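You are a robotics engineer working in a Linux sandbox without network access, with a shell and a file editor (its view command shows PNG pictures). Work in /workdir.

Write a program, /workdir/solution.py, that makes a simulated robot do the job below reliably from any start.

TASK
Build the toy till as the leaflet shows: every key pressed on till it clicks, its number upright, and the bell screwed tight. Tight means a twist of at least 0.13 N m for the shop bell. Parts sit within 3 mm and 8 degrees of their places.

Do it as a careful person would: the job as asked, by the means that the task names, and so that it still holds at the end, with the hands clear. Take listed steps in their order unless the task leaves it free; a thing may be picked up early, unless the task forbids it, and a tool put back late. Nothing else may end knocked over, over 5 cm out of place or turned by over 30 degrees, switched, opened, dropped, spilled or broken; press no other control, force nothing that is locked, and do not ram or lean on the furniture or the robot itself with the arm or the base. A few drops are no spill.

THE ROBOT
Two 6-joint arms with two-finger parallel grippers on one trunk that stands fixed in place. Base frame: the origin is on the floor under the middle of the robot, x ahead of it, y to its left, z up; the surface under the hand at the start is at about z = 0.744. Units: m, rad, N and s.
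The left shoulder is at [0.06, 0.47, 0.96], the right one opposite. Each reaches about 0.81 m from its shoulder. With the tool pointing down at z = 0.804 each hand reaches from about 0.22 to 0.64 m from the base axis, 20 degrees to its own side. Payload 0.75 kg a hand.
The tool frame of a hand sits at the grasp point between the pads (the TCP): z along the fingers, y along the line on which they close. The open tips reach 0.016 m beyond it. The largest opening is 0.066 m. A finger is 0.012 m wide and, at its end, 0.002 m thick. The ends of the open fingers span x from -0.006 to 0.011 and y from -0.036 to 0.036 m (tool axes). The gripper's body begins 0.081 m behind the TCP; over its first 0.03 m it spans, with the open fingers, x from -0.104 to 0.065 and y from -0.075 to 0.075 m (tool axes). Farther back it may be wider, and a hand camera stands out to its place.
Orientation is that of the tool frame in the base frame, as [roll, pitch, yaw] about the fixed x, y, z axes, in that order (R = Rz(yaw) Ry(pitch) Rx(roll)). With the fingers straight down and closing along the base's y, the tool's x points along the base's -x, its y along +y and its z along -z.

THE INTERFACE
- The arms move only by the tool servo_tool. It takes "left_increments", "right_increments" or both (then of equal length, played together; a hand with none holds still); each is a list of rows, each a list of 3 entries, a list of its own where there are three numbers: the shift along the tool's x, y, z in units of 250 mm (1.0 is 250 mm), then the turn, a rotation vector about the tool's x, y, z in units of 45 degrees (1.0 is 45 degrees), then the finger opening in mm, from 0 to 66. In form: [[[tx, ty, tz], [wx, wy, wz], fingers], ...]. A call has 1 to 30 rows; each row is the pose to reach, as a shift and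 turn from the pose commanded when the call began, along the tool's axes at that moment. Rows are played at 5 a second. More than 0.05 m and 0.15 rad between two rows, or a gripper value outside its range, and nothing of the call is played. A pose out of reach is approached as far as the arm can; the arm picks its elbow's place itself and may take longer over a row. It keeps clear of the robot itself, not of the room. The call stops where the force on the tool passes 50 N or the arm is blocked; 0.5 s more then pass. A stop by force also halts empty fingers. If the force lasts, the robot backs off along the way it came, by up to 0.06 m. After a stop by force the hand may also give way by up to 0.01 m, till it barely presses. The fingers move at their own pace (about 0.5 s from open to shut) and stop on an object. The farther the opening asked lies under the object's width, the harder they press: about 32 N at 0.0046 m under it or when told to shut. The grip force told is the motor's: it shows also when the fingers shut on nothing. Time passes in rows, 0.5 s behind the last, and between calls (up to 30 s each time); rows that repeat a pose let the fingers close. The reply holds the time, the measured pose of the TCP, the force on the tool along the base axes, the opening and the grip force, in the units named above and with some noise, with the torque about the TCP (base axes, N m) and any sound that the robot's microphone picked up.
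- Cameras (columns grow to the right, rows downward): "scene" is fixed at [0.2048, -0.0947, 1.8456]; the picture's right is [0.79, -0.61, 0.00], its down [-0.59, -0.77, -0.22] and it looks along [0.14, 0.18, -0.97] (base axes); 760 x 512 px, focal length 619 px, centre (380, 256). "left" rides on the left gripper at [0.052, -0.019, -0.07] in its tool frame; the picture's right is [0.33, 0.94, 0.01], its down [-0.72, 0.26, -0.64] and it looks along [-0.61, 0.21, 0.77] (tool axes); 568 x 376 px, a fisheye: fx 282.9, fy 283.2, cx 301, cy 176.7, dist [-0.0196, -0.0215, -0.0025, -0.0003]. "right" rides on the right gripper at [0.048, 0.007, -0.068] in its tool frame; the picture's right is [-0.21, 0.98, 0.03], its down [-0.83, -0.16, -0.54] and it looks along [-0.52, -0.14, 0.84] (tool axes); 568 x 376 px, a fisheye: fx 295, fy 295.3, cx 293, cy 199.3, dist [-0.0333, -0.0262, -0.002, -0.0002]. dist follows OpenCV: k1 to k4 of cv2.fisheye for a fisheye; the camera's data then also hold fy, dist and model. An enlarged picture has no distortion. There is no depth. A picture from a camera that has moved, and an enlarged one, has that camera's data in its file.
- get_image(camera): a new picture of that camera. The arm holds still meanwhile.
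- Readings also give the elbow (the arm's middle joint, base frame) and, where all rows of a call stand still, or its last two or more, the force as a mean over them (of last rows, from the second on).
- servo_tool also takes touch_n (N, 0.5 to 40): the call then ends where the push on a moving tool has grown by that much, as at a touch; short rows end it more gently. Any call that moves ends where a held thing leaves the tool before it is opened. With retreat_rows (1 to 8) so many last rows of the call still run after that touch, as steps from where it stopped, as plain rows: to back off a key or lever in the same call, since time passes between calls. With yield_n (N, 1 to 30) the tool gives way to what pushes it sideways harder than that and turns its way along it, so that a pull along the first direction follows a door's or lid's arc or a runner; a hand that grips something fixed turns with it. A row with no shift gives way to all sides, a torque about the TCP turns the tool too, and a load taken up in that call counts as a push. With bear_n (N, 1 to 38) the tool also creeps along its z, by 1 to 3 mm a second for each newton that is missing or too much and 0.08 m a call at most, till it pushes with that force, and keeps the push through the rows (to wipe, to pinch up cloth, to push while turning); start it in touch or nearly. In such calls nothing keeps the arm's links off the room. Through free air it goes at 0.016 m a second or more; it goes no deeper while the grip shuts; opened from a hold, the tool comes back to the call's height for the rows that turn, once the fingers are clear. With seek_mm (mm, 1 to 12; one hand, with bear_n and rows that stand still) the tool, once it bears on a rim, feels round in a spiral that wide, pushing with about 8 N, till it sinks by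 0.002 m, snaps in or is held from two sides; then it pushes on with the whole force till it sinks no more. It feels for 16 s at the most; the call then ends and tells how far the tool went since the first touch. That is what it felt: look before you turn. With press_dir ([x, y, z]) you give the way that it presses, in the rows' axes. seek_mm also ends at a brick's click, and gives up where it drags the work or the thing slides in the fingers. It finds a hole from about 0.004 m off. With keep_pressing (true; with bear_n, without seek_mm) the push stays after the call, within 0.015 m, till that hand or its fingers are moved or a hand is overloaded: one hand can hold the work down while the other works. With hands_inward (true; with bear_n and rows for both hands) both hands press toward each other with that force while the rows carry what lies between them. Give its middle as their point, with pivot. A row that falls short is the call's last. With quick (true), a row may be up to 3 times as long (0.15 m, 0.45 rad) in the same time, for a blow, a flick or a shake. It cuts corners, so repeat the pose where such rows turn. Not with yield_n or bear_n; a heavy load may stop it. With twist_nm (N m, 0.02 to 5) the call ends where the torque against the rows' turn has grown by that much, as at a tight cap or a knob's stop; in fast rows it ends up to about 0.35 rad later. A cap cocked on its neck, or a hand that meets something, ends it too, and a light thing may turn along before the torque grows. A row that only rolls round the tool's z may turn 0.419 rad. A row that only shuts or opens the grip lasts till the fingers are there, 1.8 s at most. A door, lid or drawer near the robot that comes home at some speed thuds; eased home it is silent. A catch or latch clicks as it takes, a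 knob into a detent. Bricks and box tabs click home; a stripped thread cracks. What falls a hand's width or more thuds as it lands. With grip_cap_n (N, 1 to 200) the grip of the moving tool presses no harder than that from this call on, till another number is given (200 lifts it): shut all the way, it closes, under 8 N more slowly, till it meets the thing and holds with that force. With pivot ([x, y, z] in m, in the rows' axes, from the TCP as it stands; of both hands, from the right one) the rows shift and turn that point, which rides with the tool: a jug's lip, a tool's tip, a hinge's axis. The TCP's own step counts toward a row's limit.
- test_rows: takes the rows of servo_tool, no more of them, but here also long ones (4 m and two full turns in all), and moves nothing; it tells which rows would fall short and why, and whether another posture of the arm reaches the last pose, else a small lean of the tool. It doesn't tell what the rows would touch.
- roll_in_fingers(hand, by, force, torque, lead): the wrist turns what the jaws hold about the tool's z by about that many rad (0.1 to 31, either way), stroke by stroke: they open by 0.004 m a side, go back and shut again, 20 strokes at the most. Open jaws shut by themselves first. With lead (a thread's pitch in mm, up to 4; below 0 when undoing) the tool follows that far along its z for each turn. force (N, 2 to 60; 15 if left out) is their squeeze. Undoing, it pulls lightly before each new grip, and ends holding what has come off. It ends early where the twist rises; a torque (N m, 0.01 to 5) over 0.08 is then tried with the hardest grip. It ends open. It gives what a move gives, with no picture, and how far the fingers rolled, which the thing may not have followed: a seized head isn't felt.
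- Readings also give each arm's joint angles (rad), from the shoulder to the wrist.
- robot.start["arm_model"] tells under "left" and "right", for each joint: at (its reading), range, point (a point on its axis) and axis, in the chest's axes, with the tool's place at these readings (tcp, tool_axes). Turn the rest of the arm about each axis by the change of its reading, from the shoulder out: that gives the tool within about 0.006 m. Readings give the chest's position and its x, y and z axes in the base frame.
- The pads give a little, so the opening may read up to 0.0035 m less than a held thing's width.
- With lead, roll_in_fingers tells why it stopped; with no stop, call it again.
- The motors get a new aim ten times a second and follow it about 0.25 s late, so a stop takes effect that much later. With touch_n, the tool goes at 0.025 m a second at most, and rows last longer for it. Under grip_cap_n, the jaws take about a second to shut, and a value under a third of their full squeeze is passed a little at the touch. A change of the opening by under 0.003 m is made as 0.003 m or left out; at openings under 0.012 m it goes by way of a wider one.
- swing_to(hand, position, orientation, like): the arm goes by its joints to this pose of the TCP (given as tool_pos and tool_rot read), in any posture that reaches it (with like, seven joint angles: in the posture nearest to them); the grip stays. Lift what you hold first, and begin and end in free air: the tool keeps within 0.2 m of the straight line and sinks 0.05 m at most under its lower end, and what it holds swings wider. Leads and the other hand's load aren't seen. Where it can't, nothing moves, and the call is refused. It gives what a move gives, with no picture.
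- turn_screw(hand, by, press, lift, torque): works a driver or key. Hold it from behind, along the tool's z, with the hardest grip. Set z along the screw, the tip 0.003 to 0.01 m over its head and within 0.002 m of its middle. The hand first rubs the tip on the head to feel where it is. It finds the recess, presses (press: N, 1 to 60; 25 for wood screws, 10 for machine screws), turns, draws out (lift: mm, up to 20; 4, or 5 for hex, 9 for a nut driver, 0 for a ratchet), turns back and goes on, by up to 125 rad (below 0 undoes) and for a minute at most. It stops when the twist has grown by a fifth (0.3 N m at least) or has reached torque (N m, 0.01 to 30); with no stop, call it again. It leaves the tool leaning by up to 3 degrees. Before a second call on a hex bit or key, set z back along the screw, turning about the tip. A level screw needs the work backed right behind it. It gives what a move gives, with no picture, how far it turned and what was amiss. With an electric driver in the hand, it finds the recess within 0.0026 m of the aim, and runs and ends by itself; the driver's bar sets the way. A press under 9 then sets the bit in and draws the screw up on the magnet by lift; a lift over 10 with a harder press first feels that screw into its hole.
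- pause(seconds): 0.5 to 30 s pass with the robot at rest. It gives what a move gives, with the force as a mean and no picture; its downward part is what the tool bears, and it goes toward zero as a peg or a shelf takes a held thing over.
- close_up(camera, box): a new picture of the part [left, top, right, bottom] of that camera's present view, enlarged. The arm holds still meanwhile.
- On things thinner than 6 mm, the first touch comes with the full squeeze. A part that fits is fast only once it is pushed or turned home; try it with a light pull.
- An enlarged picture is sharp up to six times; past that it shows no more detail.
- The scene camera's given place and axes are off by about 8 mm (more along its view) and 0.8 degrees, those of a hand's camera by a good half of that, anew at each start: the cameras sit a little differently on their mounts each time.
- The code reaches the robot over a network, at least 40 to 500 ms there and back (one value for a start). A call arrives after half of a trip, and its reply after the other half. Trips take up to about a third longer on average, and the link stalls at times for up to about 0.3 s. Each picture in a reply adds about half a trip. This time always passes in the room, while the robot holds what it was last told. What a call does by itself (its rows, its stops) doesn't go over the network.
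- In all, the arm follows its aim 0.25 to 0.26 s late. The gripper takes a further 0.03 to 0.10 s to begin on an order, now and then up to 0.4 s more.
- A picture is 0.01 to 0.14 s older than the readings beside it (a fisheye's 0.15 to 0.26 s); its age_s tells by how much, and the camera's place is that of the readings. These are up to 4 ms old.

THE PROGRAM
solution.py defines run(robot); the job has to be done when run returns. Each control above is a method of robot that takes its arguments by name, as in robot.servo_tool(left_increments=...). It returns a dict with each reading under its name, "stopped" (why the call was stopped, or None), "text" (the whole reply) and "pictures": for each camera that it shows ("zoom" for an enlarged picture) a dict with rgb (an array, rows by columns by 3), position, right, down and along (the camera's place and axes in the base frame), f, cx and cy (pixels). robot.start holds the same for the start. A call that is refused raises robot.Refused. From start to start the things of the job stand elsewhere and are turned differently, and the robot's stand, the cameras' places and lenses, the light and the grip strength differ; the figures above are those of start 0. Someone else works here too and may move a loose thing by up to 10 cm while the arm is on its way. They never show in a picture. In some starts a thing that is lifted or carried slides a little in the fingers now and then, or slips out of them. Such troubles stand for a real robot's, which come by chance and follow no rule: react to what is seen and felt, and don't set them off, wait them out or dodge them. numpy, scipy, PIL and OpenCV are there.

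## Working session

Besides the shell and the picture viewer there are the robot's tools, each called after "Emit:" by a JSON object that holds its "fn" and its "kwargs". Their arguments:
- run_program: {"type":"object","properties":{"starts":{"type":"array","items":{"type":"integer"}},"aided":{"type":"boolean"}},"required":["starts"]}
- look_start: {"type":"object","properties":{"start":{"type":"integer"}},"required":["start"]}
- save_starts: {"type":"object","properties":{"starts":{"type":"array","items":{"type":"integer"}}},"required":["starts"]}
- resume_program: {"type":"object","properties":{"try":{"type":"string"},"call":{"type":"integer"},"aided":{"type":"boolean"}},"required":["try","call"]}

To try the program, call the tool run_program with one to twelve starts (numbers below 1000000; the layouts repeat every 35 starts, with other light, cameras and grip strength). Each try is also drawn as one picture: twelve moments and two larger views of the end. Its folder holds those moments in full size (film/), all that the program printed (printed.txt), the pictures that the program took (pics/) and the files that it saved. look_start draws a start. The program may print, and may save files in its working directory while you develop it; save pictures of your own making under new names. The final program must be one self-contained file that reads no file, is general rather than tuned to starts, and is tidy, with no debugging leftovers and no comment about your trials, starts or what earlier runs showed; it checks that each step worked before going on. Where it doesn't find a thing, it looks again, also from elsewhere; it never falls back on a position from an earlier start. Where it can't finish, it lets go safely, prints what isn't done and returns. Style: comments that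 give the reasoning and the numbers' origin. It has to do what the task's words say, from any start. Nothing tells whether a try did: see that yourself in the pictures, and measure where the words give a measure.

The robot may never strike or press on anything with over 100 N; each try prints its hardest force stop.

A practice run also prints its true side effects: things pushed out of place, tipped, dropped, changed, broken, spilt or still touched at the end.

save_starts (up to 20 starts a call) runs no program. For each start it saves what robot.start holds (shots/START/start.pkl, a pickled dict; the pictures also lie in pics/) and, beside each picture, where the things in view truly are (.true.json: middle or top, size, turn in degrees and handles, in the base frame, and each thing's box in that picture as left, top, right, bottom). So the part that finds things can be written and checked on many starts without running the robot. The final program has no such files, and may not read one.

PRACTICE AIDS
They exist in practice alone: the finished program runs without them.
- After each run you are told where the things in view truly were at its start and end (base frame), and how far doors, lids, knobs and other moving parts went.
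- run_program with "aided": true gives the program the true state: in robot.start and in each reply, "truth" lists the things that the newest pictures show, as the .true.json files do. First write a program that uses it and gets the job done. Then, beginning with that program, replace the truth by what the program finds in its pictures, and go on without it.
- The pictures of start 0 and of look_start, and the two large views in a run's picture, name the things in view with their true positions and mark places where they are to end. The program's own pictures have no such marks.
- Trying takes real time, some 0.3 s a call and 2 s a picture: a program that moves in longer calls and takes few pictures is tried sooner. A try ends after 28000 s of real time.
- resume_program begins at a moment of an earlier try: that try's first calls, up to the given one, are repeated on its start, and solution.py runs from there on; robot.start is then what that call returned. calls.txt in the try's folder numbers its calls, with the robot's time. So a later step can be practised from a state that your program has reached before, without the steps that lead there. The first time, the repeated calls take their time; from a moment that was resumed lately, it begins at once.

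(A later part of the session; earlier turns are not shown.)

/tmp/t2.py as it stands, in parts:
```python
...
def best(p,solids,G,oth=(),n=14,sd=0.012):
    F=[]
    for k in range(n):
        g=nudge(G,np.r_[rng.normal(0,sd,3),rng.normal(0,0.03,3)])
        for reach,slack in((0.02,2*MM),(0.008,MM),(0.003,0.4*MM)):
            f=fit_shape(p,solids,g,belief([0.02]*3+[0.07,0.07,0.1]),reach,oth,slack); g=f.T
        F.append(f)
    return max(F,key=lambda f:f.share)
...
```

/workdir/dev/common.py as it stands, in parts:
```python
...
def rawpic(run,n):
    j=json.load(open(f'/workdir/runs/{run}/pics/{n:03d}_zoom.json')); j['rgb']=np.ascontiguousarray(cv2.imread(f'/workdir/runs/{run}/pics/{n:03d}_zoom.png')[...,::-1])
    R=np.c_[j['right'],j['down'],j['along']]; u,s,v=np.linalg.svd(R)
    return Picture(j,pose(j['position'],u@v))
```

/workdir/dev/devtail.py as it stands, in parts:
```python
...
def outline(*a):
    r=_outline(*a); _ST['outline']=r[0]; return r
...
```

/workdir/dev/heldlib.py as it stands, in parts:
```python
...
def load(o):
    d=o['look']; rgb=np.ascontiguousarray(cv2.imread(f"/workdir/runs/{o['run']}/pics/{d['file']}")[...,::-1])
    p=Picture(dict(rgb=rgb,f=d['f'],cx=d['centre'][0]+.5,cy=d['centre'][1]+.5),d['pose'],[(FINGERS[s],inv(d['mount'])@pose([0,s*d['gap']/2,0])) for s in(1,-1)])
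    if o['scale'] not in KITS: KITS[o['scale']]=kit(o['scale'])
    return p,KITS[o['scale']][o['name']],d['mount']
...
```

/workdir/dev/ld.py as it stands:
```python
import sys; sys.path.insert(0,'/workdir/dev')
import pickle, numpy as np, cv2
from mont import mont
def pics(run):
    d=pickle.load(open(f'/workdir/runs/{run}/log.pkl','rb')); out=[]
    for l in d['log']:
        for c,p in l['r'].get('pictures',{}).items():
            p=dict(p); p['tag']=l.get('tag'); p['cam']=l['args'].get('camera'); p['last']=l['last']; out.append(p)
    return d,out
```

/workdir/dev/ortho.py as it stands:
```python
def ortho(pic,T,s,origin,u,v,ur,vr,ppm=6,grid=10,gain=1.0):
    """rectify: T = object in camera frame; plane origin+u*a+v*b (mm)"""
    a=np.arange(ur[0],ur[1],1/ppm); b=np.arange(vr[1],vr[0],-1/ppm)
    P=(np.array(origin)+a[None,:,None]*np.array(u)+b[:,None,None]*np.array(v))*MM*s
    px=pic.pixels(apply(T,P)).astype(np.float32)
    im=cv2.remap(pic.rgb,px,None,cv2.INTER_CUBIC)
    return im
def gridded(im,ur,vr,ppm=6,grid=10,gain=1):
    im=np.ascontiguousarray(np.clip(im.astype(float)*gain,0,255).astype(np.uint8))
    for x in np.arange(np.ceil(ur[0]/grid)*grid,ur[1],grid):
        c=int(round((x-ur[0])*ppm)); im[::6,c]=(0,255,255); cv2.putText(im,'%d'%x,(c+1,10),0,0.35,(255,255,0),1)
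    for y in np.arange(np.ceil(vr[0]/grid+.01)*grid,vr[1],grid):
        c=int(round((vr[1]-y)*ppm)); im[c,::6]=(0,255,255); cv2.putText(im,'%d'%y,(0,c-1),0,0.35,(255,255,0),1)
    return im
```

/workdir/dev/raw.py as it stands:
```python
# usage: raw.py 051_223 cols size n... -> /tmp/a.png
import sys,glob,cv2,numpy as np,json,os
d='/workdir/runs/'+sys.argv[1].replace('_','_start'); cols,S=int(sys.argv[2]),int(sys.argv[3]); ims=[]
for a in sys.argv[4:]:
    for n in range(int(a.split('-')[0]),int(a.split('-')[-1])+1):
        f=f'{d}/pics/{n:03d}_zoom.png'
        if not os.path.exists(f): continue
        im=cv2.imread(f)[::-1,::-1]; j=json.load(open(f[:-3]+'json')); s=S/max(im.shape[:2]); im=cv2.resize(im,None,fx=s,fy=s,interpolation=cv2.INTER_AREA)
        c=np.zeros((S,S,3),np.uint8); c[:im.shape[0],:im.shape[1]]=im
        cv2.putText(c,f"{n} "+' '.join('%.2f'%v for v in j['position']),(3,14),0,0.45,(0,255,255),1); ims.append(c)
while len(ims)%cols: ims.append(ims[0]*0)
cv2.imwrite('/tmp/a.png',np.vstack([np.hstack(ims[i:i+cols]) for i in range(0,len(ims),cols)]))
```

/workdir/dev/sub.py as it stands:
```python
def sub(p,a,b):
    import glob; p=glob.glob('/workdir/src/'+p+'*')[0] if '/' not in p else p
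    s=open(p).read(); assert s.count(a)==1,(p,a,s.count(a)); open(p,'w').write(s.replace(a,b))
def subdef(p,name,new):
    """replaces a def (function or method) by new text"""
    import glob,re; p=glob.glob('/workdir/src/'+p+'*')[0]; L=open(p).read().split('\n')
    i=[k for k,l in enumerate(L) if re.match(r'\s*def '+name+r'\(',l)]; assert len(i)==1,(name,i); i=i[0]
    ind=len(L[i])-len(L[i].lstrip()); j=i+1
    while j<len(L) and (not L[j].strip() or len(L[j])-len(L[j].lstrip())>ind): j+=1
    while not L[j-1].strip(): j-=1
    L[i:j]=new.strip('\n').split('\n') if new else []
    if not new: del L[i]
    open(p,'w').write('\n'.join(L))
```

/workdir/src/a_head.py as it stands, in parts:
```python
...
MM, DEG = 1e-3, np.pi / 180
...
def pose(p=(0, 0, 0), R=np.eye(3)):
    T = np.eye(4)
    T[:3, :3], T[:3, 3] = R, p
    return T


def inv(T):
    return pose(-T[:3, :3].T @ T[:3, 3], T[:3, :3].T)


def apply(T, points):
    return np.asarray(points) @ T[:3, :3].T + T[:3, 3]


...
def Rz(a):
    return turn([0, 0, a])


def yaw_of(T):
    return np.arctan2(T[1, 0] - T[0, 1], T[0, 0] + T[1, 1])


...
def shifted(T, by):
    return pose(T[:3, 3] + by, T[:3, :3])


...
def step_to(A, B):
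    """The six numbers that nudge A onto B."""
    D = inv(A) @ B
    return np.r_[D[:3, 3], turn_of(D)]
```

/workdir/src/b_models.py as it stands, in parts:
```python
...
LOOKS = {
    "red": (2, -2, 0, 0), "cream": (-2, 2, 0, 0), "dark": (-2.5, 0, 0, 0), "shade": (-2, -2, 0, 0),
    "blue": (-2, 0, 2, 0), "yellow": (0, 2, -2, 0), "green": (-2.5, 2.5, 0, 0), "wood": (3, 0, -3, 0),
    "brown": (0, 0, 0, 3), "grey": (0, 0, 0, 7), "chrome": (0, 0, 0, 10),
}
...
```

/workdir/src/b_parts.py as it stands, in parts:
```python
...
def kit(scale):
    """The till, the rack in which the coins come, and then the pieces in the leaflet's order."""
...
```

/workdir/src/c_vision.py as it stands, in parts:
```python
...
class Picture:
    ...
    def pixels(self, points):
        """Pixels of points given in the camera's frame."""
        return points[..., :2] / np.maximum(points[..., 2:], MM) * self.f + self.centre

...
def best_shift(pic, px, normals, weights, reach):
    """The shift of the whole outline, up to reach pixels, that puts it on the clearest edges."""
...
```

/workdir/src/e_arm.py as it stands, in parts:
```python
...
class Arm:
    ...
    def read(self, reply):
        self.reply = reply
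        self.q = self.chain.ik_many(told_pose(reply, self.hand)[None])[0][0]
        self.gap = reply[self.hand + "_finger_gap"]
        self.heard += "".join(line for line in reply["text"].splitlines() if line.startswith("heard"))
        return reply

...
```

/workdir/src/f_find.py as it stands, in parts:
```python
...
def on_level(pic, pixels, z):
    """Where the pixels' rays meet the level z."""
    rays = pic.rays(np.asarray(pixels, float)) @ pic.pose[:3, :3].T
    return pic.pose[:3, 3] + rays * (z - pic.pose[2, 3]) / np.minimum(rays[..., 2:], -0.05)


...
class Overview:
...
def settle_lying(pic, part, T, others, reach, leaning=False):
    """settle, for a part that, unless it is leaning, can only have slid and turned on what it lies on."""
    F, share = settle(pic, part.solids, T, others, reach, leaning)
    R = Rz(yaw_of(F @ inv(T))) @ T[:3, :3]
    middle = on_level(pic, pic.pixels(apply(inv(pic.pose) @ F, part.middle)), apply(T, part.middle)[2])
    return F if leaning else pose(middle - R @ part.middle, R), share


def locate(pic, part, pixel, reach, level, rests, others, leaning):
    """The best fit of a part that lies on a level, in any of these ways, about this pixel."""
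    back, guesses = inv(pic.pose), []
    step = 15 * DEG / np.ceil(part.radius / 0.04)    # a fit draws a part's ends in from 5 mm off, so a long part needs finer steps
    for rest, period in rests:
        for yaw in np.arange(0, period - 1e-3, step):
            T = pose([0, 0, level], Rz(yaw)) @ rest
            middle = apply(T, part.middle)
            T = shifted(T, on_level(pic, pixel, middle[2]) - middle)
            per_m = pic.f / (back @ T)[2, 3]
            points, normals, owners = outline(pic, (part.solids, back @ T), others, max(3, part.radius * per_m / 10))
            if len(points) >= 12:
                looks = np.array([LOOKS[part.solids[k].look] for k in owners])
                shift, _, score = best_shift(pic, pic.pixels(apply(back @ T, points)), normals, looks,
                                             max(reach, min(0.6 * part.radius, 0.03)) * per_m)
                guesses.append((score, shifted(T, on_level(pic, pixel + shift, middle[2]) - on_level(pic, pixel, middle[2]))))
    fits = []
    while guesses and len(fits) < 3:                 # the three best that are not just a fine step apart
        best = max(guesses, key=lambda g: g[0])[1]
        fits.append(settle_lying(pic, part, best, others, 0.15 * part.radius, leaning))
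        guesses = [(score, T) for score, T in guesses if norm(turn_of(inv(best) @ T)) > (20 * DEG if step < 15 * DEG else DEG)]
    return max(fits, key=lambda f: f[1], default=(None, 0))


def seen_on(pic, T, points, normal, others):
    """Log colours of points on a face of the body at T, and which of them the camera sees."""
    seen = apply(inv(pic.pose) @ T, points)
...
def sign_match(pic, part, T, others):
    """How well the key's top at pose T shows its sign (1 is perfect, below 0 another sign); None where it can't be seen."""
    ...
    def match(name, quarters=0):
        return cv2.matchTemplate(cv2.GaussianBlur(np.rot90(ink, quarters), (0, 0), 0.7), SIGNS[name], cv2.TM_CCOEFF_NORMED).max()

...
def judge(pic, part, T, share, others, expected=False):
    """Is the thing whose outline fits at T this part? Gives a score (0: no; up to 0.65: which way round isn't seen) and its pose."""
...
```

```bash
cd /workdir && python3 - <<'E'
exec(open('dev/sub.py').read())
subdef('f_find','locate','''
def locate(pic, part, pixel, reach, level, rests, others, leaning):
    """The best fit of a part that lies on a level, in any of these ways, about this pixel.

    The guesses are 15 degrees apart. A fit draws a part's ends in from 5 mm off, so a long part gets a second set between them.
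    """
    back = inv(pic.pose)

    def guesses(first_yaw):
        for rest, period in rests:
            for yaw in np.arange(first_yaw, period - 1e-3, 15 * DEG):
                T = pose([0, 0, level], Rz(yaw)) @ rest
                middle = apply(T, part.middle)
                T = shifted(T, on_level(pic, pixel, middle[2]) - middle)
                per_m = pic.f / (back @ T)[2, 3]
                points, normals, owners = outline(pic, (part.solids, back @ T), others, max(3, part.radius * per_m / 10))
                if len(points) >= 12:
                    looks = np.array([LOOKS[part.solids[k].look] for k in owners])
                    shift, _, score = best_shift(pic, pic.pixels(apply(back @ T, points)), normals, looks,
                                                 max(reach, min(0.6 * part.radius, 0.03)) * per_m)
                    yield score, shifted(T, on_level(pic, pixel + shift, middle[2]) - on_level(pic, pixel, middle[2]))

    fits = [settle_lying(pic, part, T, others, 0.15 * part.radius, leaning)
            for first_yaw in [0] + [7.5 * DEG] * int(part.radius > 0.04) for _, T in sorted(guesses(first_yaw), key=lambda g: -g[0])[:3]]
    return max(fits, key=lambda f: f[1], default=(None, 0))
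''')
E
(OMP_NUM_THREADS=1 python3 /tmp/t.py 061 063 057 056 047 045 > /tmp/o1 2>&1 & OMP_NUM_THREADS=1 python3 /tmp/t.py 060 054 053 048 046 > /tmp/o2 2>&1; wait; cat /tmp/o1 /tmp/o2)
```

```text
045_start121 85 drawer 0.0 0.0 0.86 [-0.79  0.27  0.    0.    0.    3.55]
047_start147 73 drawer 0.0 0.0 0.76 [ 0.36 -0.74  0.    0.    0.   -0.34]
057_start256 68 drawer 0.0 0.0 0.65 [  -20.35    19.61     0.       0.       0.   -1559.69]
057_start256 108 drawer 0.0 0.0 0.69 [-0.36 -0.1   0.    0.    0.    2.08]
057_start263 83 drawer 0.0 0.0 0.49 [ 0.11 19.48  0.    0.    0.    2.84]
061_start425 53 drawer 0.98 0.52 0.99 [-0.01  0.    0.    0.    0.    0.13]
063_start506 72 drawer 0.67 0.0 0.61 [-0.98 32.25  0.    0.    0.    2.41]
063_start506 121 rack 0.0 0.0 0.97 [ 0.47 -0.67  0.    0.    0.   -0.73]
063_start506 145 rack 1.0 0.0 1.0 [-0.    0.    0.    0.    0.    0.01]
{'rack': array([118.  ,  38.  ,  40.  ,  15.37,  29.55]), 'drawer': array([73.  , 39.  , 42.  , 40.1 , 79.16]), 'display': array([90.  , 38.  , 38.  , 12.24, 23.18])}
046_start115 56 drawer 0.0 0.0 0.47 [  245.09  -447.67     0.       0.       0.   -1530.07]
046_start117 133 rack 0.0 0.0 0.97 [ 0.35 -1.73  0.    0.    0.   -1.46]
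{'drawer': array([57.  , 40.  , 40.  , 31.92, 63.27]), 'rack': array([175.  ,  88.  ,  89.  ,  22.87,  44.27]), 'display': array([51.  , 35.  , 35.  ,  6.88, 13.15])}
```

View /workdir/runs/062_start503/film.png

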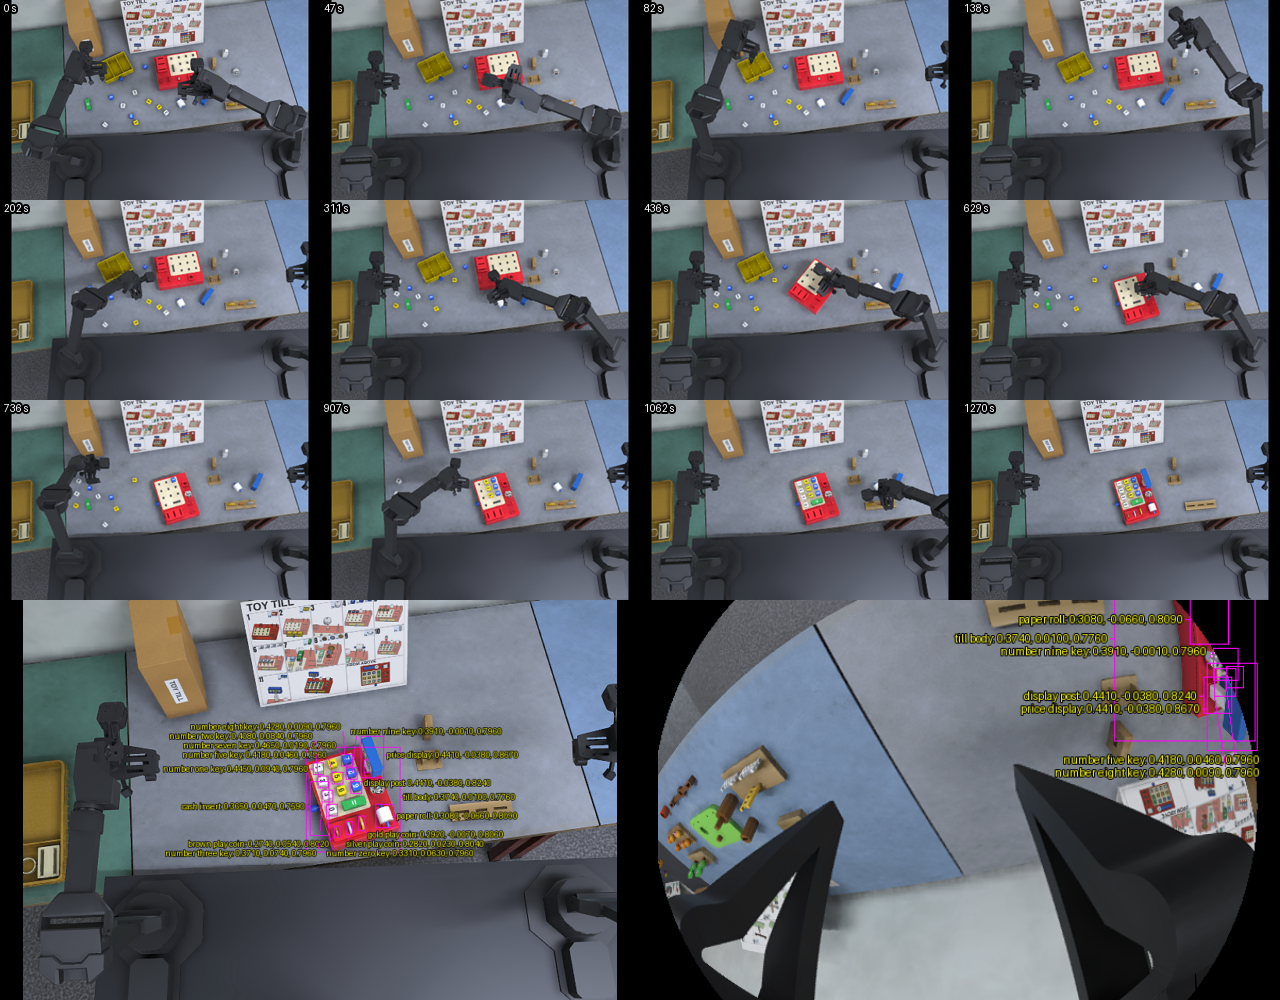

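```bash
cd /workdir && python3 dev/final.py && cp solution.py old/final_064.py
```

```text
2462 lines; longest 146
```

Emit:
{"fn": "run_program", "kwargs": {"starts": [541,508,509,510,511,512,513,514]}}

```text
start 541: the program ran to its end; ended at 1653 s after 1110 calls; force stops 0; side effects: none; picture: runs/064_start541/film.png
truly, at the start (base frame, m): till body middle [0.496, -0.05, 0.771], turned -95.0 degrees; cash insert middle [0.471, 0.229, 0.749], turned -94.0 degrees; display post middle [0.27, -0.45, 0.765], turned -110.0 degrees; price display middle [0.433, -0.345, 0.752], turned 0.0 degrees; paper roll middle [0.32, -0.225, 0.748], turned 179.0 degrees; gold play coin middle [0.331, -0.453, 0.753], turned 109.0 degrees; silver play coin middle [0.295, -0.363, 0.751], turned -68.0 degrees; brown play coin middle [0.314, -0.409, 0.749], turned 112.0 degrees; number five key middle [0.336, 0.152, 0.739], turned -160.0 degrees; number seven key middle [0.278, 0.209, 0.739], turned 12.0 degrees; number two key middle [0.282, 0.123, 0.739], turned -161.0 degrees; number nine key middle [0.564, 0.18, 0.739], turned -86.0 degrees; number one key middle [0.308, 0.267, 0.739], turned 155.0 degrees; number zero key middle [0.317, -0.15, 0.739], turned 115.0 degrees; number eight key middle [0.531, 0.334, 0.739], turned 25.0 degrees; number three key middle [0.436, 0.385, 0.739], turned 38.0 degrees
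truly, at the end (base frame, m): till body middle [0.378, 0.0, 0.771], turned -166.0 degrees; cash insert middle [0.369, 0.035, 0.755], turned -166.0 degrees; display post middle [0.44, -0.048, 0.818], turned -166.0 degrees; price display middle [0.44, -0.048, 0.859], turned -165.0 degrees; paper roll middle [0.314, -0.072, 0.803], turned -166.0 degrees; gold play coin middle [0.296, -0.017, 0.8], turned 14.0 degrees; silver play coin middle [0.29, 0.014, 0.798], turned 14.0 degrees; brown play coin middle [0.282, 0.043, 0.796], turned 14.0 degrees; number five key middle [0.42, 0.034, 0.791], turned -166.0 degrees; number seven key middle [0.465, 0.007, 0.791], turned -166.0 degrees; number two key middle [0.411, 0.07, 0.791], turned -166.0 degrees; number nine key middle [0.393, -0.011, 0.791], turned -166.0 degrees; number one key middle [0.447, 0.079, 0.791], turned -166.0 degrees; number zero key middle [0.337, 0.051, 0.791], turned -166.0 degrees; number eight key middle [0.429, -0.002, 0.791], turned -166.0 degrees; number three key middle [0.375, 0.061, 0.791], turned -166.0 degrees
bell: tightened with 0.29 N m
The till is built.

start 508: the program ran to its end; ended at 1473 s after 1015 calls; force stops 0; side effects: none; picture: runs/064_start508/film.png
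truly, at the start (base frame, m): till body middle [0.509, -0.029, 0.777], turned -88.0 degrees; cash insert middle [0.438, 0.267, 0.755], turned -94.0 degrees; display post middle [0.427, -0.484, 0.771], turned 149.0 degrees; price display middle [0.693, -0.403, 0.758], turned 133.0 degrees; paper roll middle [0.349, -0.129, 0.754], turned 6.0 degrees; gold play coin middle [0.393, -0.344, 0.759], turned 87.0 degrees; silver play coin middle [0.398, -0.249, 0.757], turned 87.0 degrees; brown play coin middle [0.395, -0.298, 0.755], turned 87.0 degrees; number five key middle [0.673, 0.171, 0.745], turned 48.0 degrees; number seven key middle [0.353, 0.115, 0.745], turned -155.0 degrees; number two key middle [0.264, 0.257, 0.745], turned 157.0 degrees; number nine key middle [0.266, 0.099, 0.745], turned -179.0 degrees; number one key middle [0.233, 0.315, 0.745], turned -167.0 degrees; number zero key middle [0.412, -0.179, 0.745], turned -52.0 degrees; number eight key middle [0.343, -0.043, 0.745], turned 58.0 degrees; number three key middle [0.32, 0.049, 0.745], turned -18.0 degrees
truly, at the end (base frame, m): till body middle [0.373, -0.043, 0.777], turned -166.0 degrees; cash insert middle [0.365, -0.008, 0.761], turned -166.0 degrees; display post middle [0.434, -0.089, 0.823], turned -166.0 degrees; price display middle [0.435, -0.09, 0.863], turned -166.0 degrees; paper roll middle [0.31, -0.113, 0.808], turned 14.0 degrees; gold play coin middle [0.294, -0.058, 0.805], turned -166.0 degrees; silver play coin middle [0.285, -0.028, 0.803], turned 14.0 degrees; brown play coin middle [0.278, 0.0, 0.801], turned -166.0 degrees; number five key middle [0.414, -0.009, 0.796], turned -166.0 degrees; number seven key middle [0.458, -0.036, 0.796], turned -166.0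 degrees; number two key middle [0.406, 0.026, 0.796], turned -166.0 degrees; number nine key middle [0.388, -0.053, 0.796], turned -166.0 degrees; number one key middle [0.441, 0.035, 0.796], turned -166.0 degrees; number zero key middle [0.333, 0.008, 0.796], turned -166.0 degrees; number eight key middle [0.423, -0.045, 0.796], turned -167.0 degrees; number three key middle [0.37, 0.017, 0.796], turned -166.0 degrees
bell: tightened with 0.25 N m
The till is built.

start 509: the program ran to its end; ended at 1351 s after 993 calls; force stops 0; side effects: none; picture: runs/064_start509/film.png
truly, at the start (base frame, m): till body middle [0.565, 0.047, 0.775], turned -82.0 degrees; cash insert middle [0.512, 0.314, 0.754], turned 142.0 degrees; display post middle [0.516, -0.35, 0.769], turned 84.0 degrees; price display middle [0.693, -0.311, 0.757], turned -30.0 degrees; paper roll middle [0.613, -0.141, 0.753], turned -162.0 degrees; gold play coin middle [0.478, -0.429, 0.758], turned 108.0 degrees; silver play coin middle [0.451, -0.346, 0.756], turned 108.0 degrees; brown play coin middle [0.465, -0.389, 0.754], turned 108.0 degrees; number five key middle [0.425, 0.042, 0.745], turned -62.0 degrees; number seven key middle [0.308, 0.121, 0.745], turned 14.0 degrees; number two key middle [0.44, 0.15, 0.745], turned -18.0 degrees; number nine key middle [0.256, 0.341, 0.745], turned -43.0 degrees; number one key middle [0.399, -0.061, 0.745], turned 107.0 degrees; number zero key middle [0.366, 0.389, 0.745], turned -75.0 degrees; number eight key middle [0.464, 0.203, 0.745], turned -137.0 degrees; number three key middle [0.397, 0.344, 0.745], turned -160.0 degrees
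truly, at the end (base frame, m): till body middle [0.396, -0.009, 0.775], turned -152.0 degrees; cash insert middle [0.381, 0.02, 0.76], turned -152.0 degrees; display post middle [0.462, -0.038, 0.816], turned 118.0 degrees; price display middle [0.461, -0.038, 0.853], turned -152.0 degrees; paper roll middle [0.354, -0.085, 0.803], turned -152.0 degrees; gold play coin middle [0.328, -0.041, 0.801], turned -152.0 degrees; silver play coin middle [0.316, -0.016, 0.799], turned -152.0 degrees; brown play coin middle [0.303, 0.009, 0.797], turned -152.0 degrees; number five key middle [0.426, 0.03, 0.792], turned -152.0 degrees; number seven key middle [0.471, 0.016, 0.792], turned -152.0 degrees; number two key middle [0.411, 0.059, 0.792], turned -152.0 degrees; number nine key middle [0.412, -0.015, 0.792], turned -152.0 degrees; number one key middle [0.44, 0.075, 0.792], turned -152.0 degrees; number zero key middle [0.35, 0.027, 0.792], turned -152.0 degrees; number eight key middle [0.442, 0.0, 0.792], turned -152.0 degrees; number three key middle [0.381, 0.044, 0.792], turned -152.0 degrees
bell: tightened with 0.21 N m
The till is built.

start 510: the program ran to its end; ended at 2011 s after 1173 calls; force stops 0; side effects: none; picture: runs/064_start510/film.png
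truly, at the start (base frame, m): till body middle [0.5, -0.171, 0.789], turned -93.0 degrees; cash insert middle [0.615, 0.228, 0.766], turned 81.0 degrees; display post middle [0.261, -0.382, 0.783], turned -166.0 degrees; price display middle [0.47, -0.559, 0.769], turned -67.0 degrees; paper roll middle [0.238, -0.153, 0.764], turned -118.0 degrees; gold play coin middle [0.326, -0.386, 0.77], turned 72.0 degrees; silver play coin middle [0.294, -0.482, 0.768], turned 72.0 degrees; brown play coin middle [0.31, -0.435, 0.765], turned 72.0 degrees; number five key middle [0.367, -0.079, 0.755], turned 140.0 degrees; number seven key middle [0.319, -0.032, 0.755], turned -46.0 degrees; number two key middle [0.437, 0.241, 0.755], turned 73.0 degrees; number nine key middle [0.281, 0.03, 0.755], turned 108.0 degrees; number one key middle [0.518, 0.007, 0.755], turned -25.0 degrees; number zero key middle [0.334, -0.217, 0.755], turned 23.0 degrees; number eight key middle [0.56, 0.038, 0.755], turned -138.0 degrees; number three key middle [0.424, 0.023, 0.755], turned -17.0 degrees
truly, at the end (base frame, m): till body middle [0.356, -0.023, 0.789], turned 179.0 degrees; cash insert middle [0.357, 0.015, 0.772], turned 179.0 degrees; display post middle [0.407, -0.087, 0.837], turned 179.0 degrees; price display middle [0.407, -0.087, 0.88], turned 180.0 degrees; paper roll middle [0.272, -0.078, 0.822], turned 0.0 degrees; gold play coin middle [0.27, -0.017, 0.819], turned 179.0 degrees; silver play coin middle [0.271, 0.014, 0.817], turned 179.0 degrees; brown play coin middle [0.271, 0.047, 0.815], turned 179.0 degrees; number five key middle [0.407, 0.001, 0.809], turned 179.0 degrees; number seven key middle [0.446, -0.038, 0.809], turned 179.0 degrees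; number two key middle [0.408, 0.039, 0.809], turned 179.0 degrees; number nine key middle [0.369, -0.038, 0.809], turned 180.0 degrees; number one key middle [0.446, 0.039, 0.809], turned 180.0 degrees; number zero key middle [0.329, 0.04, 0.809], turned 179.0 degrees; number eight key middle [0.407, -0.038, 0.809], turned 180.0 degrees; number three key middle [0.369, 0.039, 0.809], turned 179.0 degrees
bell: tightened with 0.27 N m
The till is built.

start 511: the program ran to its end; ended at 1767 s after 1156 calls; force stops 1, the hardest at 50 N; side effects: none; picture: runs/064_start511/film.png
truly, at the start (base frame, m): till body middle [0.57, 0.018, 0.773], turned 84.0 degrees; cash insert middle [0.591, 0.424, 0.749], turned 112.0 degrees; display post middle [0.414, -0.369, 0.767], turned 59.0 degrees; price display middle [0.589, -0.311, 0.753], turned 151.0 degrees; paper roll middle [0.345, 0.065, 0.748], turned 79.0 degrees; gold play coin middle [0.395, -0.158, 0.754], turned 99.0 degrees; silver play coin middle [0.412, -0.258, 0.751], turned 99.0 degrees; brown play coin middle [0.404, -0.209, 0.749], turned 99.0 degrees; number five key middle [0.327, 0.228, 0.739], turned 92.0 degrees; number seven key middle [0.439, 0.218, 0.739], turned -109.0 degrees; number two key middle [0.647, 0.184, 0.739], turned -35.0 degrees; number nine key middle [0.33, 0.134, 0.739], turned 104.0 degrees; number one key middle [0.403, 0.054, 0.739], turned 20.0 degrees; number zero key middle [0.415, 0.348, 0.739], turned 91.0 degrees; number eight key middle [0.673, 0.28, 0.739], turned -144.0 degrees; number three key middle [0.477, 0.201, 0.739], turned 154.0 degrees
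truly, at the end (base frame, m): till body middle [0.423, -0.009, 0.773], turned -164.0 degrees; cash insert middle [0.413, 0.028, 0.756], turned -164.0 degrees; display post middle [0.491, -0.057, 0.822], turned 106.0 degrees; price display middle [0.491, -0.057, 0.865], turned -164.0 degrees; paper roll middle [0.358, -0.087, 0.807], turned 16.0 degrees; gold play coin middle [0.34, -0.029, 0.803], turned -164.0 degrees; silver play coin middle [0.33, 0.002, 0.801], turned -164.0 degrees; brown play coin middle [0.32, 0.033, 0.799], turned -165.0 degrees; number five key middle [0.466, 0.028, 0.793], turned -164.0 degrees; number seven key middle [0.514, 0.002, 0.793], turned -164.0 degrees; number two key middle [0.455, 0.066, 0.793], turned -164.0 degrees; number nine key middle [0.44, -0.02, 0.793], turned -164.0 degrees; number one key middle [0.493, 0.076, 0.793], turned -164.0 degrees; number zero key middle [0.379, 0.044, 0.793], turned -164.0 degrees; number eight key middle [0.477, -0.009, 0.793], turned -164.0 degrees; number three key middle [0.418, 0.055, 0.793], turned -164.0 degrees
bell: tightened with 0.27 N m
the key 1 is not on its stem
The till is built.

start 512: the program ran to its end; ended at 1363 s after 949 calls; force stops 0; side effects: none; picture: runs/064_start512/film.png
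truly, at the start (base frame, m): till body middle [0.454, -0.077, 0.777], turned -176.0 degrees; cash insert middle [0.512, 0.312, 0.757], turned 10.0 degrees; display post middle [0.205, -0.135, 0.772], turned -154.0 degrees; price display middle [0.451, -0.367, 0.76], turned 86.0 degrees; paper roll middle [0.259, -0.239, 0.756], turned 91.0 degrees; gold play coin middle [0.35, -0.413, 0.76], turned 94.0 degrees; silver play coin middle [0.344, -0.327, 0.759], turned 97.0 degrees; brown play coin middle [0.347, -0.371, 0.757], turned 94.0 degrees; number five key middle [0.261, 0.359, 0.748], turned 174.0 degrees; number seven key middle [0.257, 0.292, 0.748], turned 4.0 degrees; number two key middle [0.301, 0.055, 0.748], turned 64.0 degrees; number nine key middle [0.3, -0.106, 0.748], turned 45.0 degrees; number one key middle [0.28, 0.192, 0.748], turned 130.0 degrees; number zero key middle [0.525, 0.111, 0.748], turned -103.0 degrees; number eight key middle [0.262, -0.03, 0.748], turned 141.0 degrees; number three key middle [0.217, 0.133, 0.748], turned 79.0 degrees
truly, at the end (base frame, m): till body middle [0.352, -0.014, 0.777], turned 175.0 degrees; cash insert middle [0.356, 0.019, 0.762], turned 175.0 degrees; display post middle [0.392, -0.073, 0.819], turned 85.0 degrees; price display middle [0.391, -0.073, 0.856], turned 175.0 degrees; paper roll middle [0.276, -0.056, 0.806], turned 175.0 degrees; gold play coin middle [0.278, -0.005, 0.803], turned 174.0 degrees; silver play coin middle [0.282, 0.023, 0.801], turned 176.0 degrees; brown play coin middle [0.283, 0.051, 0.799], turned 175.0 degrees; number five key middle [0.398, 0.003, 0.795], turned 176.0 degrees; number seven key middle [0.429, -0.033, 0.795], turned 176.0 degrees; number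 two key middle [0.401, 0.036, 0.795], turned 175.0 degrees; number nine key middle [0.362, -0.028, 0.795], turned 176.0 degrees; number one key middle [0.434, 0.033, 0.795], turned 176.0 degrees; number zero key middle [0.333, 0.041, 0.795], turned 176.0 degrees; number eight key middle [0.395, -0.031, 0.795], turned 176.0 degrees; number three key middle [0.368, 0.038, 0.795], turned 176.0 degrees
bell: tightened with 0.26 N m
no hand can take the key 3 from where it lies
The till is built.

start 513: the program ran to its end; ended at 1727 s after 1132 calls; force stops 0; side effects: none; picture: runs/064_start513/film.png
truly, at the start (base frame, m): till body middle [0.481, -0.156, 0.784], turned -88.0 degrees; cash insert middle [0.581, 0.194, 0.762], turned 107.0 degrees; display post middle [0.316, -0.305, 0.778], turned 166.0 degrees; price display middle [0.51, -0.588, 0.765], turned -145.0 degrees; paper roll middle [0.27, -0.417, 0.761], turned 155.0 degrees; gold play coin middle [0.369, -0.357, 0.766], turned 84.0 degrees; silver play coin middle [0.359, -0.45, 0.764], turned 84.0 degrees; brown play coin middle [0.364, -0.404, 0.762], turned 84.0 degrees; number five key middle [0.271, 0.162, 0.753], turned 101.0 degrees; number seven key middle [0.32, -0.006, 0.753], turned -88.0 degrees; number two key middle [0.505, 0.326, 0.753], turned -45.0 degrees; number nine key middle [0.294, 0.219, 0.753], turned -148.0 degrees; number one key middle [0.329, -0.123, 0.753], turned 179.0 degrees; number zero key middle [0.339, 0.129, 0.753], turned 8.0 degrees; number eight key middle [0.273, 0.309, 0.753], turned -24.0 degrees; number three key middle [0.397, 0.077, 0.753], turned 144.0 degrees
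truly, at the end (base frame, m): till body middle [0.357, -0.005, 0.784], turned -164.0 degrees; cash insert middle [0.348, 0.029, 0.768], turned -164.0 degrees; display post middle [0.419, -0.049, 0.829], turned -164.0 degrees; price display middle [0.419, -0.049, 0.869], turned -164.0 degrees; paper roll middle [0.296, -0.076, 0.815], turned 16.0 degrees; gold play coin middle [0.28, -0.022, 0.812], turned -164.0 degrees; silver play coin middle [0.272, 0.007, 0.81], turned -165.0 degrees; brown play coin middle [0.263, 0.035, 0.808], turned -164.0 degrees; number five key middle [0.397, 0.03, 0.803], turned -164.0 degrees; number seven key middle [0.441, 0.005, 0.803], turned -165.0 degrees; number two key middle [0.387, 0.064, 0.803], turned -164.0 degrees; number nine key middle [0.372, -0.015, 0.803], turned -165.0 degrees; number one key middle [0.422, 0.074, 0.803], turned -164.0 degrees; number zero key middle [0.316, 0.044, 0.803], turned -164.0 degrees; number eight key middle [0.407, -0.005, 0.803], turned -164.0 degrees; number three key middle [0.353, 0.054, 0.803], turned -164.0 degrees
something lies where the key 5 was to be set down
something lies where the key 0 was to be set down
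bell: tightened with 0.24 N m
The till is built.

start 514: the program ran to its end; ended at 1385 s after 918 calls; force stops 0; side effects: none; picture: runs/064_start514/film.png
truly, at the start (base frame, m): till body middle [0.459, -0.013, 0.772], turned 86.0 degrees; cash insert middle [0.494, 0.391, 0.751], turned 29.0 degrees; display post middle [0.491, -0.309, 0.767], turned -139.0 degrees; price display middle [0.47, -0.367, 0.754], turned 8.0 degrees; paper roll middle [0.287, -0.382, 0.75], turned 104.0 degrees; gold play coin middle [0.29, -0.238, 0.755], turned 92.0 degrees; silver play coin middle [0.287, -0.147, 0.753], turned 92.0 degrees; brown play coin middle [0.289, -0.193, 0.751], turned 92.0 degrees; number five key middle [0.27, 0.01, 0.742], turned -96.0 degrees; number seven key middle [0.415, 0.192, 0.742], turned 106.0 degrees; number two key middle [0.306, 0.057, 0.742], turned 41.0 degrees; number nine key middle [0.348, -0.003, 0.742], turned -124.0 degrees; number one key middle [0.297, 0.421, 0.742], turned -39.0 degrees; number zero key middle [0.508, 0.136, 0.742], turned 129.0 degrees; number eight key middle [0.577, 0.15, 0.742], turned 139.0 degrees; number three key middle [0.302, 0.369, 0.742], turned 76.0 degrees
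truly, at the end (base frame, m): till body middle [0.355, -0.004, 0.772], turned -179.0 degrees; cash insert middle [0.355, 0.03, 0.757], turned -179.0 degrees; display post middle [0.402, -0.061, 0.816], turned -90.0 degrees; price display middle [0.402, -0.061, 0.854], turned -179.0 degrees; paper roll middle [0.281, -0.055, 0.802], turned -179.0 degrees; gold play coin middle [0.279, -0.001, 0.799], turned -180.0 degrees; silver play coin middle [0.278, 0.029, 0.797], turned -179.0 degrees; brown play coin middle [0.278, 0.058, 0.796], turned -179.0 degrees; number five key middle [0.401, 0.018, 0.79], turned -179.0 degrees; number seven key middle [0.436, -0.016, 0.79], turned -179.0 degrees; number two key middle [0.401, 0.053, 0.79], turned -180.0 degrees; number nine key middle [0.367, -0.017, 0.79], turned -180.0 degrees; number one key middle [0.435, 0.053, 0.79], turned -180.0 degrees; number zero key middle [0.329, 0.052, 0.79], turned -180.0 degrees; number eight key middle [0.401, -0.017, 0.79], turned -179.0 degrees; number three key middle [0.366, 0.052, 0.79], turned -179.0 degrees
the till could not be carried to its site
bell: tightened with 0.22 N m
The till is built.
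```

```bash
cd /workdir && cat > dev/pos.py <<'E'
# usage: pos.py 064_512 lo hi : picture numbers where the camera has moved
import json,glob,sys
last=None
for f in sorted(glob.glob('/workdir/runs/'+sys.argv[1].replace('_','_start')+'/pics/*_zoom.json'),key=lambda f:int(f.split('/')[-1].split('_')[0])):
    n=int(f.split('/')[-1].split('_')[0]); p=tuple(round(v*100) for v in json.load(open(f))['position'])
    if int(sys.argv[2])<=n<=int(sys.argv[3]) and p!=last: print(n,'%d,%d,%d'%p,end='; ')
    last=p
E
python3 dev/pos.py 064_512 640 900
```

```text
640 44,-3,90; 646 44,-3,93; 651 26,42,87; 660 40,6,90; 663 40,6,88; 672 40,6,92; 676 37,60,88; 681 37,60,87; 684 36,5,91; 687 36,5,89; 699 36,6,93; 703 38,23,88; 712 45,-1,91; 715 44,0,89; 724 45,-1,93; 729 36,49,87; 738 35,3,90; 741 34,3,88; 751 34,3,92; 756 28,14,87; 761 30,7,110; 763 21,15,99; 765 19,13,89; 772 38,1,91; 775 38,1,90; 786 38,1,94; 791 55,12,89; 797 56,12,88; 801 35,1,92; 804 35,2,90; 811 35,2,94; 815 34,33,87; 819 40,44,87; 827 33,5,90; 830 33,5,88; 839 33,5,92; 845 34,-41,90; 854 32,4,93; 857 32,4,91; 863 32,4,94; 867 23,-6,98; 870 34,-36,90; 878 33,1,93; 881 33,1,90; 890 33,1,94; 894 34,-45,90; 900 35,-45,90; 
```

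```bash
cd /workdir && python3 dev/raw.py 064_512 5 300 751-771
```

```text
(no output)
```

View /tmp/a.png

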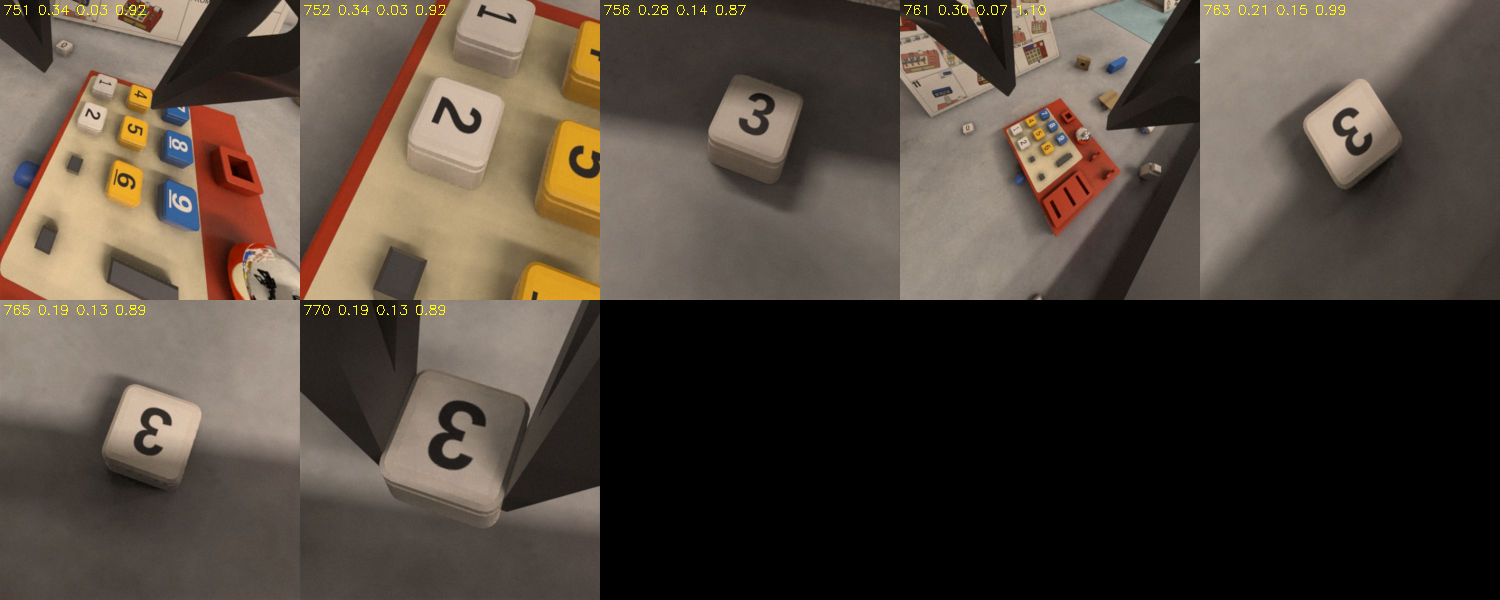

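```bash
cd /workdir && cat > /tmp/t.py <<'E'
exec(open('/workdir/dev/common.py').read())
np.set_printoptions(precision=2)
run='064_start512'
parts=kit(0.935); part=parts['3']
for n in (756,763,765):
    pic=rawpic(run,n); best=None
    for lev in np.arange(0.73,0.755,0.002):
        T,share=locate(pic,part,pic.size/2,0.01,lev,part.rests[:1],[],False)
        if best is None or share>best[1]: best=(T,share)
    T,share=best
    print(n,round(share,2),T[:3,3]*1e3,yaw_of(T)/DEG,[None if m is None else round(float(m),2) for m in (sign_match(pic,part,T@S,[]) for S in part.lookalikes)],judge(pic,part,T,share,[],True)[0])
    if n==756:
        T=judge(pic,part,T,share,[],True)[1]
        for dx,dy,dz in itertools.product((-4,0,4),(-4,0,4),(-2,0,2)):
            F,s=settle_lying(pic,part,shifted(T,np.array([dx,dy,dz])*MM),[],8*MM); sc,P=judge(pic,part,F,s,[],True)
            print('  ',dx,dy,dz,round(s,2),round(sc,2),step_to(T,P)*1e3)
E
OMP_NUM_THREADS=1 python3 /tmp/t.py; python3 -c "print(512%35)"; ls -d runs/*/cp | awk -F'start|/cp' '$2%35==22'
```

```text
756 1.0 [211.31 136.88 741.01] 77.70966265348865 [0.69, -0.69, -0.69, -0.69, None, None, None, None] 0.65
   -4 -4 -2 0.95 0.56 [ -0.61  -0.53   2.     0.     0.   -23.04]
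   -4 -4 0 1.0 0.65 [ 0.12  0.44  0.    0.   -0.    1.09]
   -4 -4 2 1.0 0.65 [ 0.35  1.42 -2.    0.    0.   -7.4 ]
   -4 0 -2 0.95 0.56 [ -0.61  -0.53   2.     0.     0.   -23.07]
   -4 0 0 1.0 0.65 [ 0.12  0.44  0.    0.   -0.    1.14]
   -4 0 2 1.0 0.65 [ 0.35  1.42 -2.    0.    0.   -7.4 ]
   -4 4 -2 1.0 0.65 [-0.15 -0.53  2.   -0.    0.   -5.34]
   -4 4 0 1.0 0.65 [ 0.12  0.44  0.    0.   -0.    1.13]
   -4 4 2 1.0 0.65 [ 0.35  1.42 -2.   -0.    0.   -7.36]
   0 -4 -2 1.0 0.65 [-0.14 -0.53  2.   -0.    0.   -2.18]
   0 -4 0 1.0 0.65 [ 0.12  0.44  0.   -0.   -0.    1.1 ]
   0 -4 2 1.0 0.65 [ 0.35  1.42 -2.   -0.    0.   -7.41]
   0 0 -2 0.96 0.57 [ -0.6   -0.53   2.     0.     0.   -23.92]
   0 0 0 1.0 0.65 [ 0.12  0.44  0.   -0.   -0.    1.12]
   0 0 2 1.0 0.65 [ 0.35  1.42 -2.    0.    0.   -7.42]
   0 4 -2 0.95 0.56 [ -0.61  -0.53   2.     0.     0.   -22.94]
   0 4 0 1.0 0.65 [ 0.12  0.44  0.    0.   -0.    1.12]
   0 4 2 1.0 0.65 [ 0.35  1.42 -2.    0.    0.   -7.37]
   4 -4 -2 1.0 0.65 [-0.14 -0.53  2.    0.    0.   -2.12]
   4 -4 0 1.0 0.65 [ 0.12  0.44  0.    0.   -0.    1.1 ]
   4 -4 2 1.0 0.65 [ 0.35  1.42 -2.    0.    0.   -7.4 ]
   4 0 -2 1.0 0.65 [-0.15 -0.52  2.   -0.    0.   -5.43]
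   4 0 0 1.0 0.65 [ 0.12  0.44  0.    0.   -0.    1.09]
   4 0 2 1.0 0.65 [ 0.35  1.42 -2.    0.    0.   -7.43]
   4 4 -2 0.99 0.63 [-0.16 -0.52  2.    0.    0.   -6.39]
   4 4 0 1.0 0.65 [ 0.12  0.44  0.    0.   -0.    1.11]
   4 4 2 1.0 0.65 [ 0.35  1.42 -2.    0.    0.   -7.4 ]
763 1.0 [220.41 134.79 737.01] 78.23188821989535 [0.75, -0.75, -0.75, -0.75, None, None, None, None] 0.749396800994873
765 1.0 [220.76 135.56 741.01] 77.87745030101757 [0.72, -0.72, -0.72, -0.72, None, None, None, None] 0.7165897488594055
22
runs/035_start92/cp
runs/046_start127/cp
runs/056_start232/cp
```

```bash
cd /workdir && sed -n 1,50p src/b_parts.py; python3 - <<'E'
import glob,re,collections,numpy as np
D=collections.defaultdict(lambda:collections.defaultdict(list))
for f in glob.glob('/workdir/runs/0[456]*/notes.txt'):
    lay=int(re.search(r'start(\d+)',f)[1])%35
    for l in open(f):
        m=re.match(r'#\d+ \S+ see_again (\d|total) (\S+)',l)
        if m and float(m[2])>0.3: D[lay][m[1]].append(float(m[2]))
K=list('0123456789')+['total']
print('  ',*[k.rjust(3)[:3] for k in K])
for lay in sorted(D): print('%2d'%lay,*['%3d'%(100*np.median(D[lay][k])) if D[lay][k] else '  -' for k in K])
E
```

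```text
# The printed signs as pen strokes: x,y in mm on the key's top, strokes parted by semicolons.
STROKES = {
    "0": "0,5 2,4 3,1 3,-1 2,-4 0,-5 -2,-4 -3,-1 -3,1 -2,4 0,5; -4,-7.3 4,-7.3",
    "1": "-2,3 0,5 0,-5; -2,-5 2,-5",
    "2": "-3,3 -2,5 1,5 3,3 2,0 -2,-3 -3,-5 3,-5",
    "3": "-3,3 -1,5 1,5 3,3 2,1 0,0 2,-1 3,-3 1,-5 -1,-5 -3,-3",
    "4": "2,-5 2,5 1,5 -3.5,-2.7 3.5,-2.7",
    "5": "2.5,5 -2,5 -3,0 0,1 2,0 3,-2 2,-4.5 0,-5 -3,-4",
    "6": "3,4 1,5 -1,5 -3,1 -3,-2 -1,-5 1,-5 3,-2 2,1 -1,1 -3,-1; -4,-7.3 4,-7.3",
    "7": "-3,5 3,5 0,-1 -1,-5",
    "8": "0,0 2,1 3,3 1,5 -1,5 -3,3 -2,1 2,-1 3,-3 1,-5 -1,-5 -3,-3 -2,-1 0,0; -4,-7.3 4,-7.3",
    "9": "-3,-4 -1,-5 1,-5 3,-1 3,2 1,5 -1,5 -3,2 -2,-1 1,-1 3,1; -4,-7.3 4,-7.3",
    "total": "-4.5,2.6 4.5,2.6; -4.5,-2.6 4.5,-2.6",
}
GROOVE = 3.7                                         # mm over a key's middle, where its cap begins
X, Y, Z = np.eye(3)


def sign_image(name):
    """The sign at 2 px a mm, 18 mm square."""
    image = np.zeros((144, 144), np.float32)
    for stroke in STROKES[name].split(";"):
        points = np.array([pair.split(",") for pair in stroke.split()], float)
        cv2.polylines(image, [np.int32(points * 8 + 72)], False, 1, 10 if points[0, 1] < -7 else 16)
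    return cv2.GaussianBlur(cv2.resize(image, (36, 36), interpolation=cv2.INTER_AREA), (0, 0), 0.8)


SIGNS = {name: sign_image(name) for name in STROKES}
SIGNS["socket"] = cv2.GaussianBlur(np.pad(np.ones((18, 18), np.float32), 9), (0, 0), 0.8)        # the 9 mm hole in a key's underside


def turns(axis, count, flip=None):
    """Equal turns about an axis; with flip, each also after a half turn about that other axis."""
    flips = [np.eye(3)] if flip is None else [np.eye(3), turn(flip * np.pi)]
    return np.array([pose(R=turn(axis * 2 * np.pi * k / count) @ F) for F in flips for k in range(count)])


class Part:
    """One piece of the kit: its shape, how it is held, where it belongs, and where it is.

    grips: (point, closing axis, width, how far the fingertips pass the point), in mm;
    twins: turns that leave it as good as it was; lookalikes: turns that leave its outline as it was;
    rests: the ways it can lie, as (turn, the yaw after which that repeats), the usual one first.
    """

    def __init__(self, name, colour, scale, solids, place, grips, rests, twins=turns(Z, 1), lookalikes=turns(Z, 1)):
        self.name, self.colour, self.scale = name, colour, scale
        self.solids = [solid.resized(scale) for solid in solids]
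     0   1   2   3   4   5   6   7   8   9 tot
 0  97  93  97  96  96  94  93  98  95  96  89
 1  97  91  97  96  96  94  94  97  96  95  88
 2  96  92  97  94  97  95  95  99  95  96  90
 3  96  91  96  95  97  96  94  98  95  95  86
 4  97  93  95  92  96  96  94  97  96  97  84
 5  97  93  97  96  97  96  94  99  94  97  88
 6  95  93  96  95  97  97  94  98  95  97  89
 7  95  92  97  95  97  94  94  98  95  97  83
 8  97  93  97  95  97  96  93  99  96  97  88
 9  97  93  97  95  97  95  95  98  95  96  89
10  97  92  97  95  96  95  95  98  94  97  87
11  95  91  96  94  94  91  92  93  89  96  87
12  97  91  97  96  86  96  94  99  96  97  89
13  96  81  95  94  96  96  94  97  92  96  87
14  97  91  97  94  97  93  94  99  95  97  89
15  96  92  97  94  95  96  95  98  96  97  89
16  97  92  97  95  96  96  91  98  92  96  88
17  96  92  97  95  97  96  94  86  96  96  76
18  96  92  97  96  97  93  95  99  94  95  89
19  97  93  97  94  96  96  94  98  95  94  88
20  93  86  96  95  86  92  94  99  95  94  86
21  97  93  96  96  96  95  95  98  94  97  89
22  97  93  97  65  96  94  95  97  94  94  89
23  97  92  97  96  91  95  88  89  89  90  87
24  97  92  97  93  96  96  95  97  95  97  89
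26  96  90  97  94  97  95  95  98  96  97  89
27  97  93  97  93  97  95  94  96  93  95  87
28  97  93  97  95  96  96  95  98  95  95  89
29  96  93  97  95  96  96  92  97  93  96  87
30  97  91  97  96  96  95  94  99  76  95  89
31  97  93  97  95  97  97  95  98  96  97  87
32  96  89  95  95  92  95  95  95  93  95  77
33  96  93  97  95  97  96  94  91  91  90  87
34  97  93  97  96  96  95  94  99  95  96  89
```

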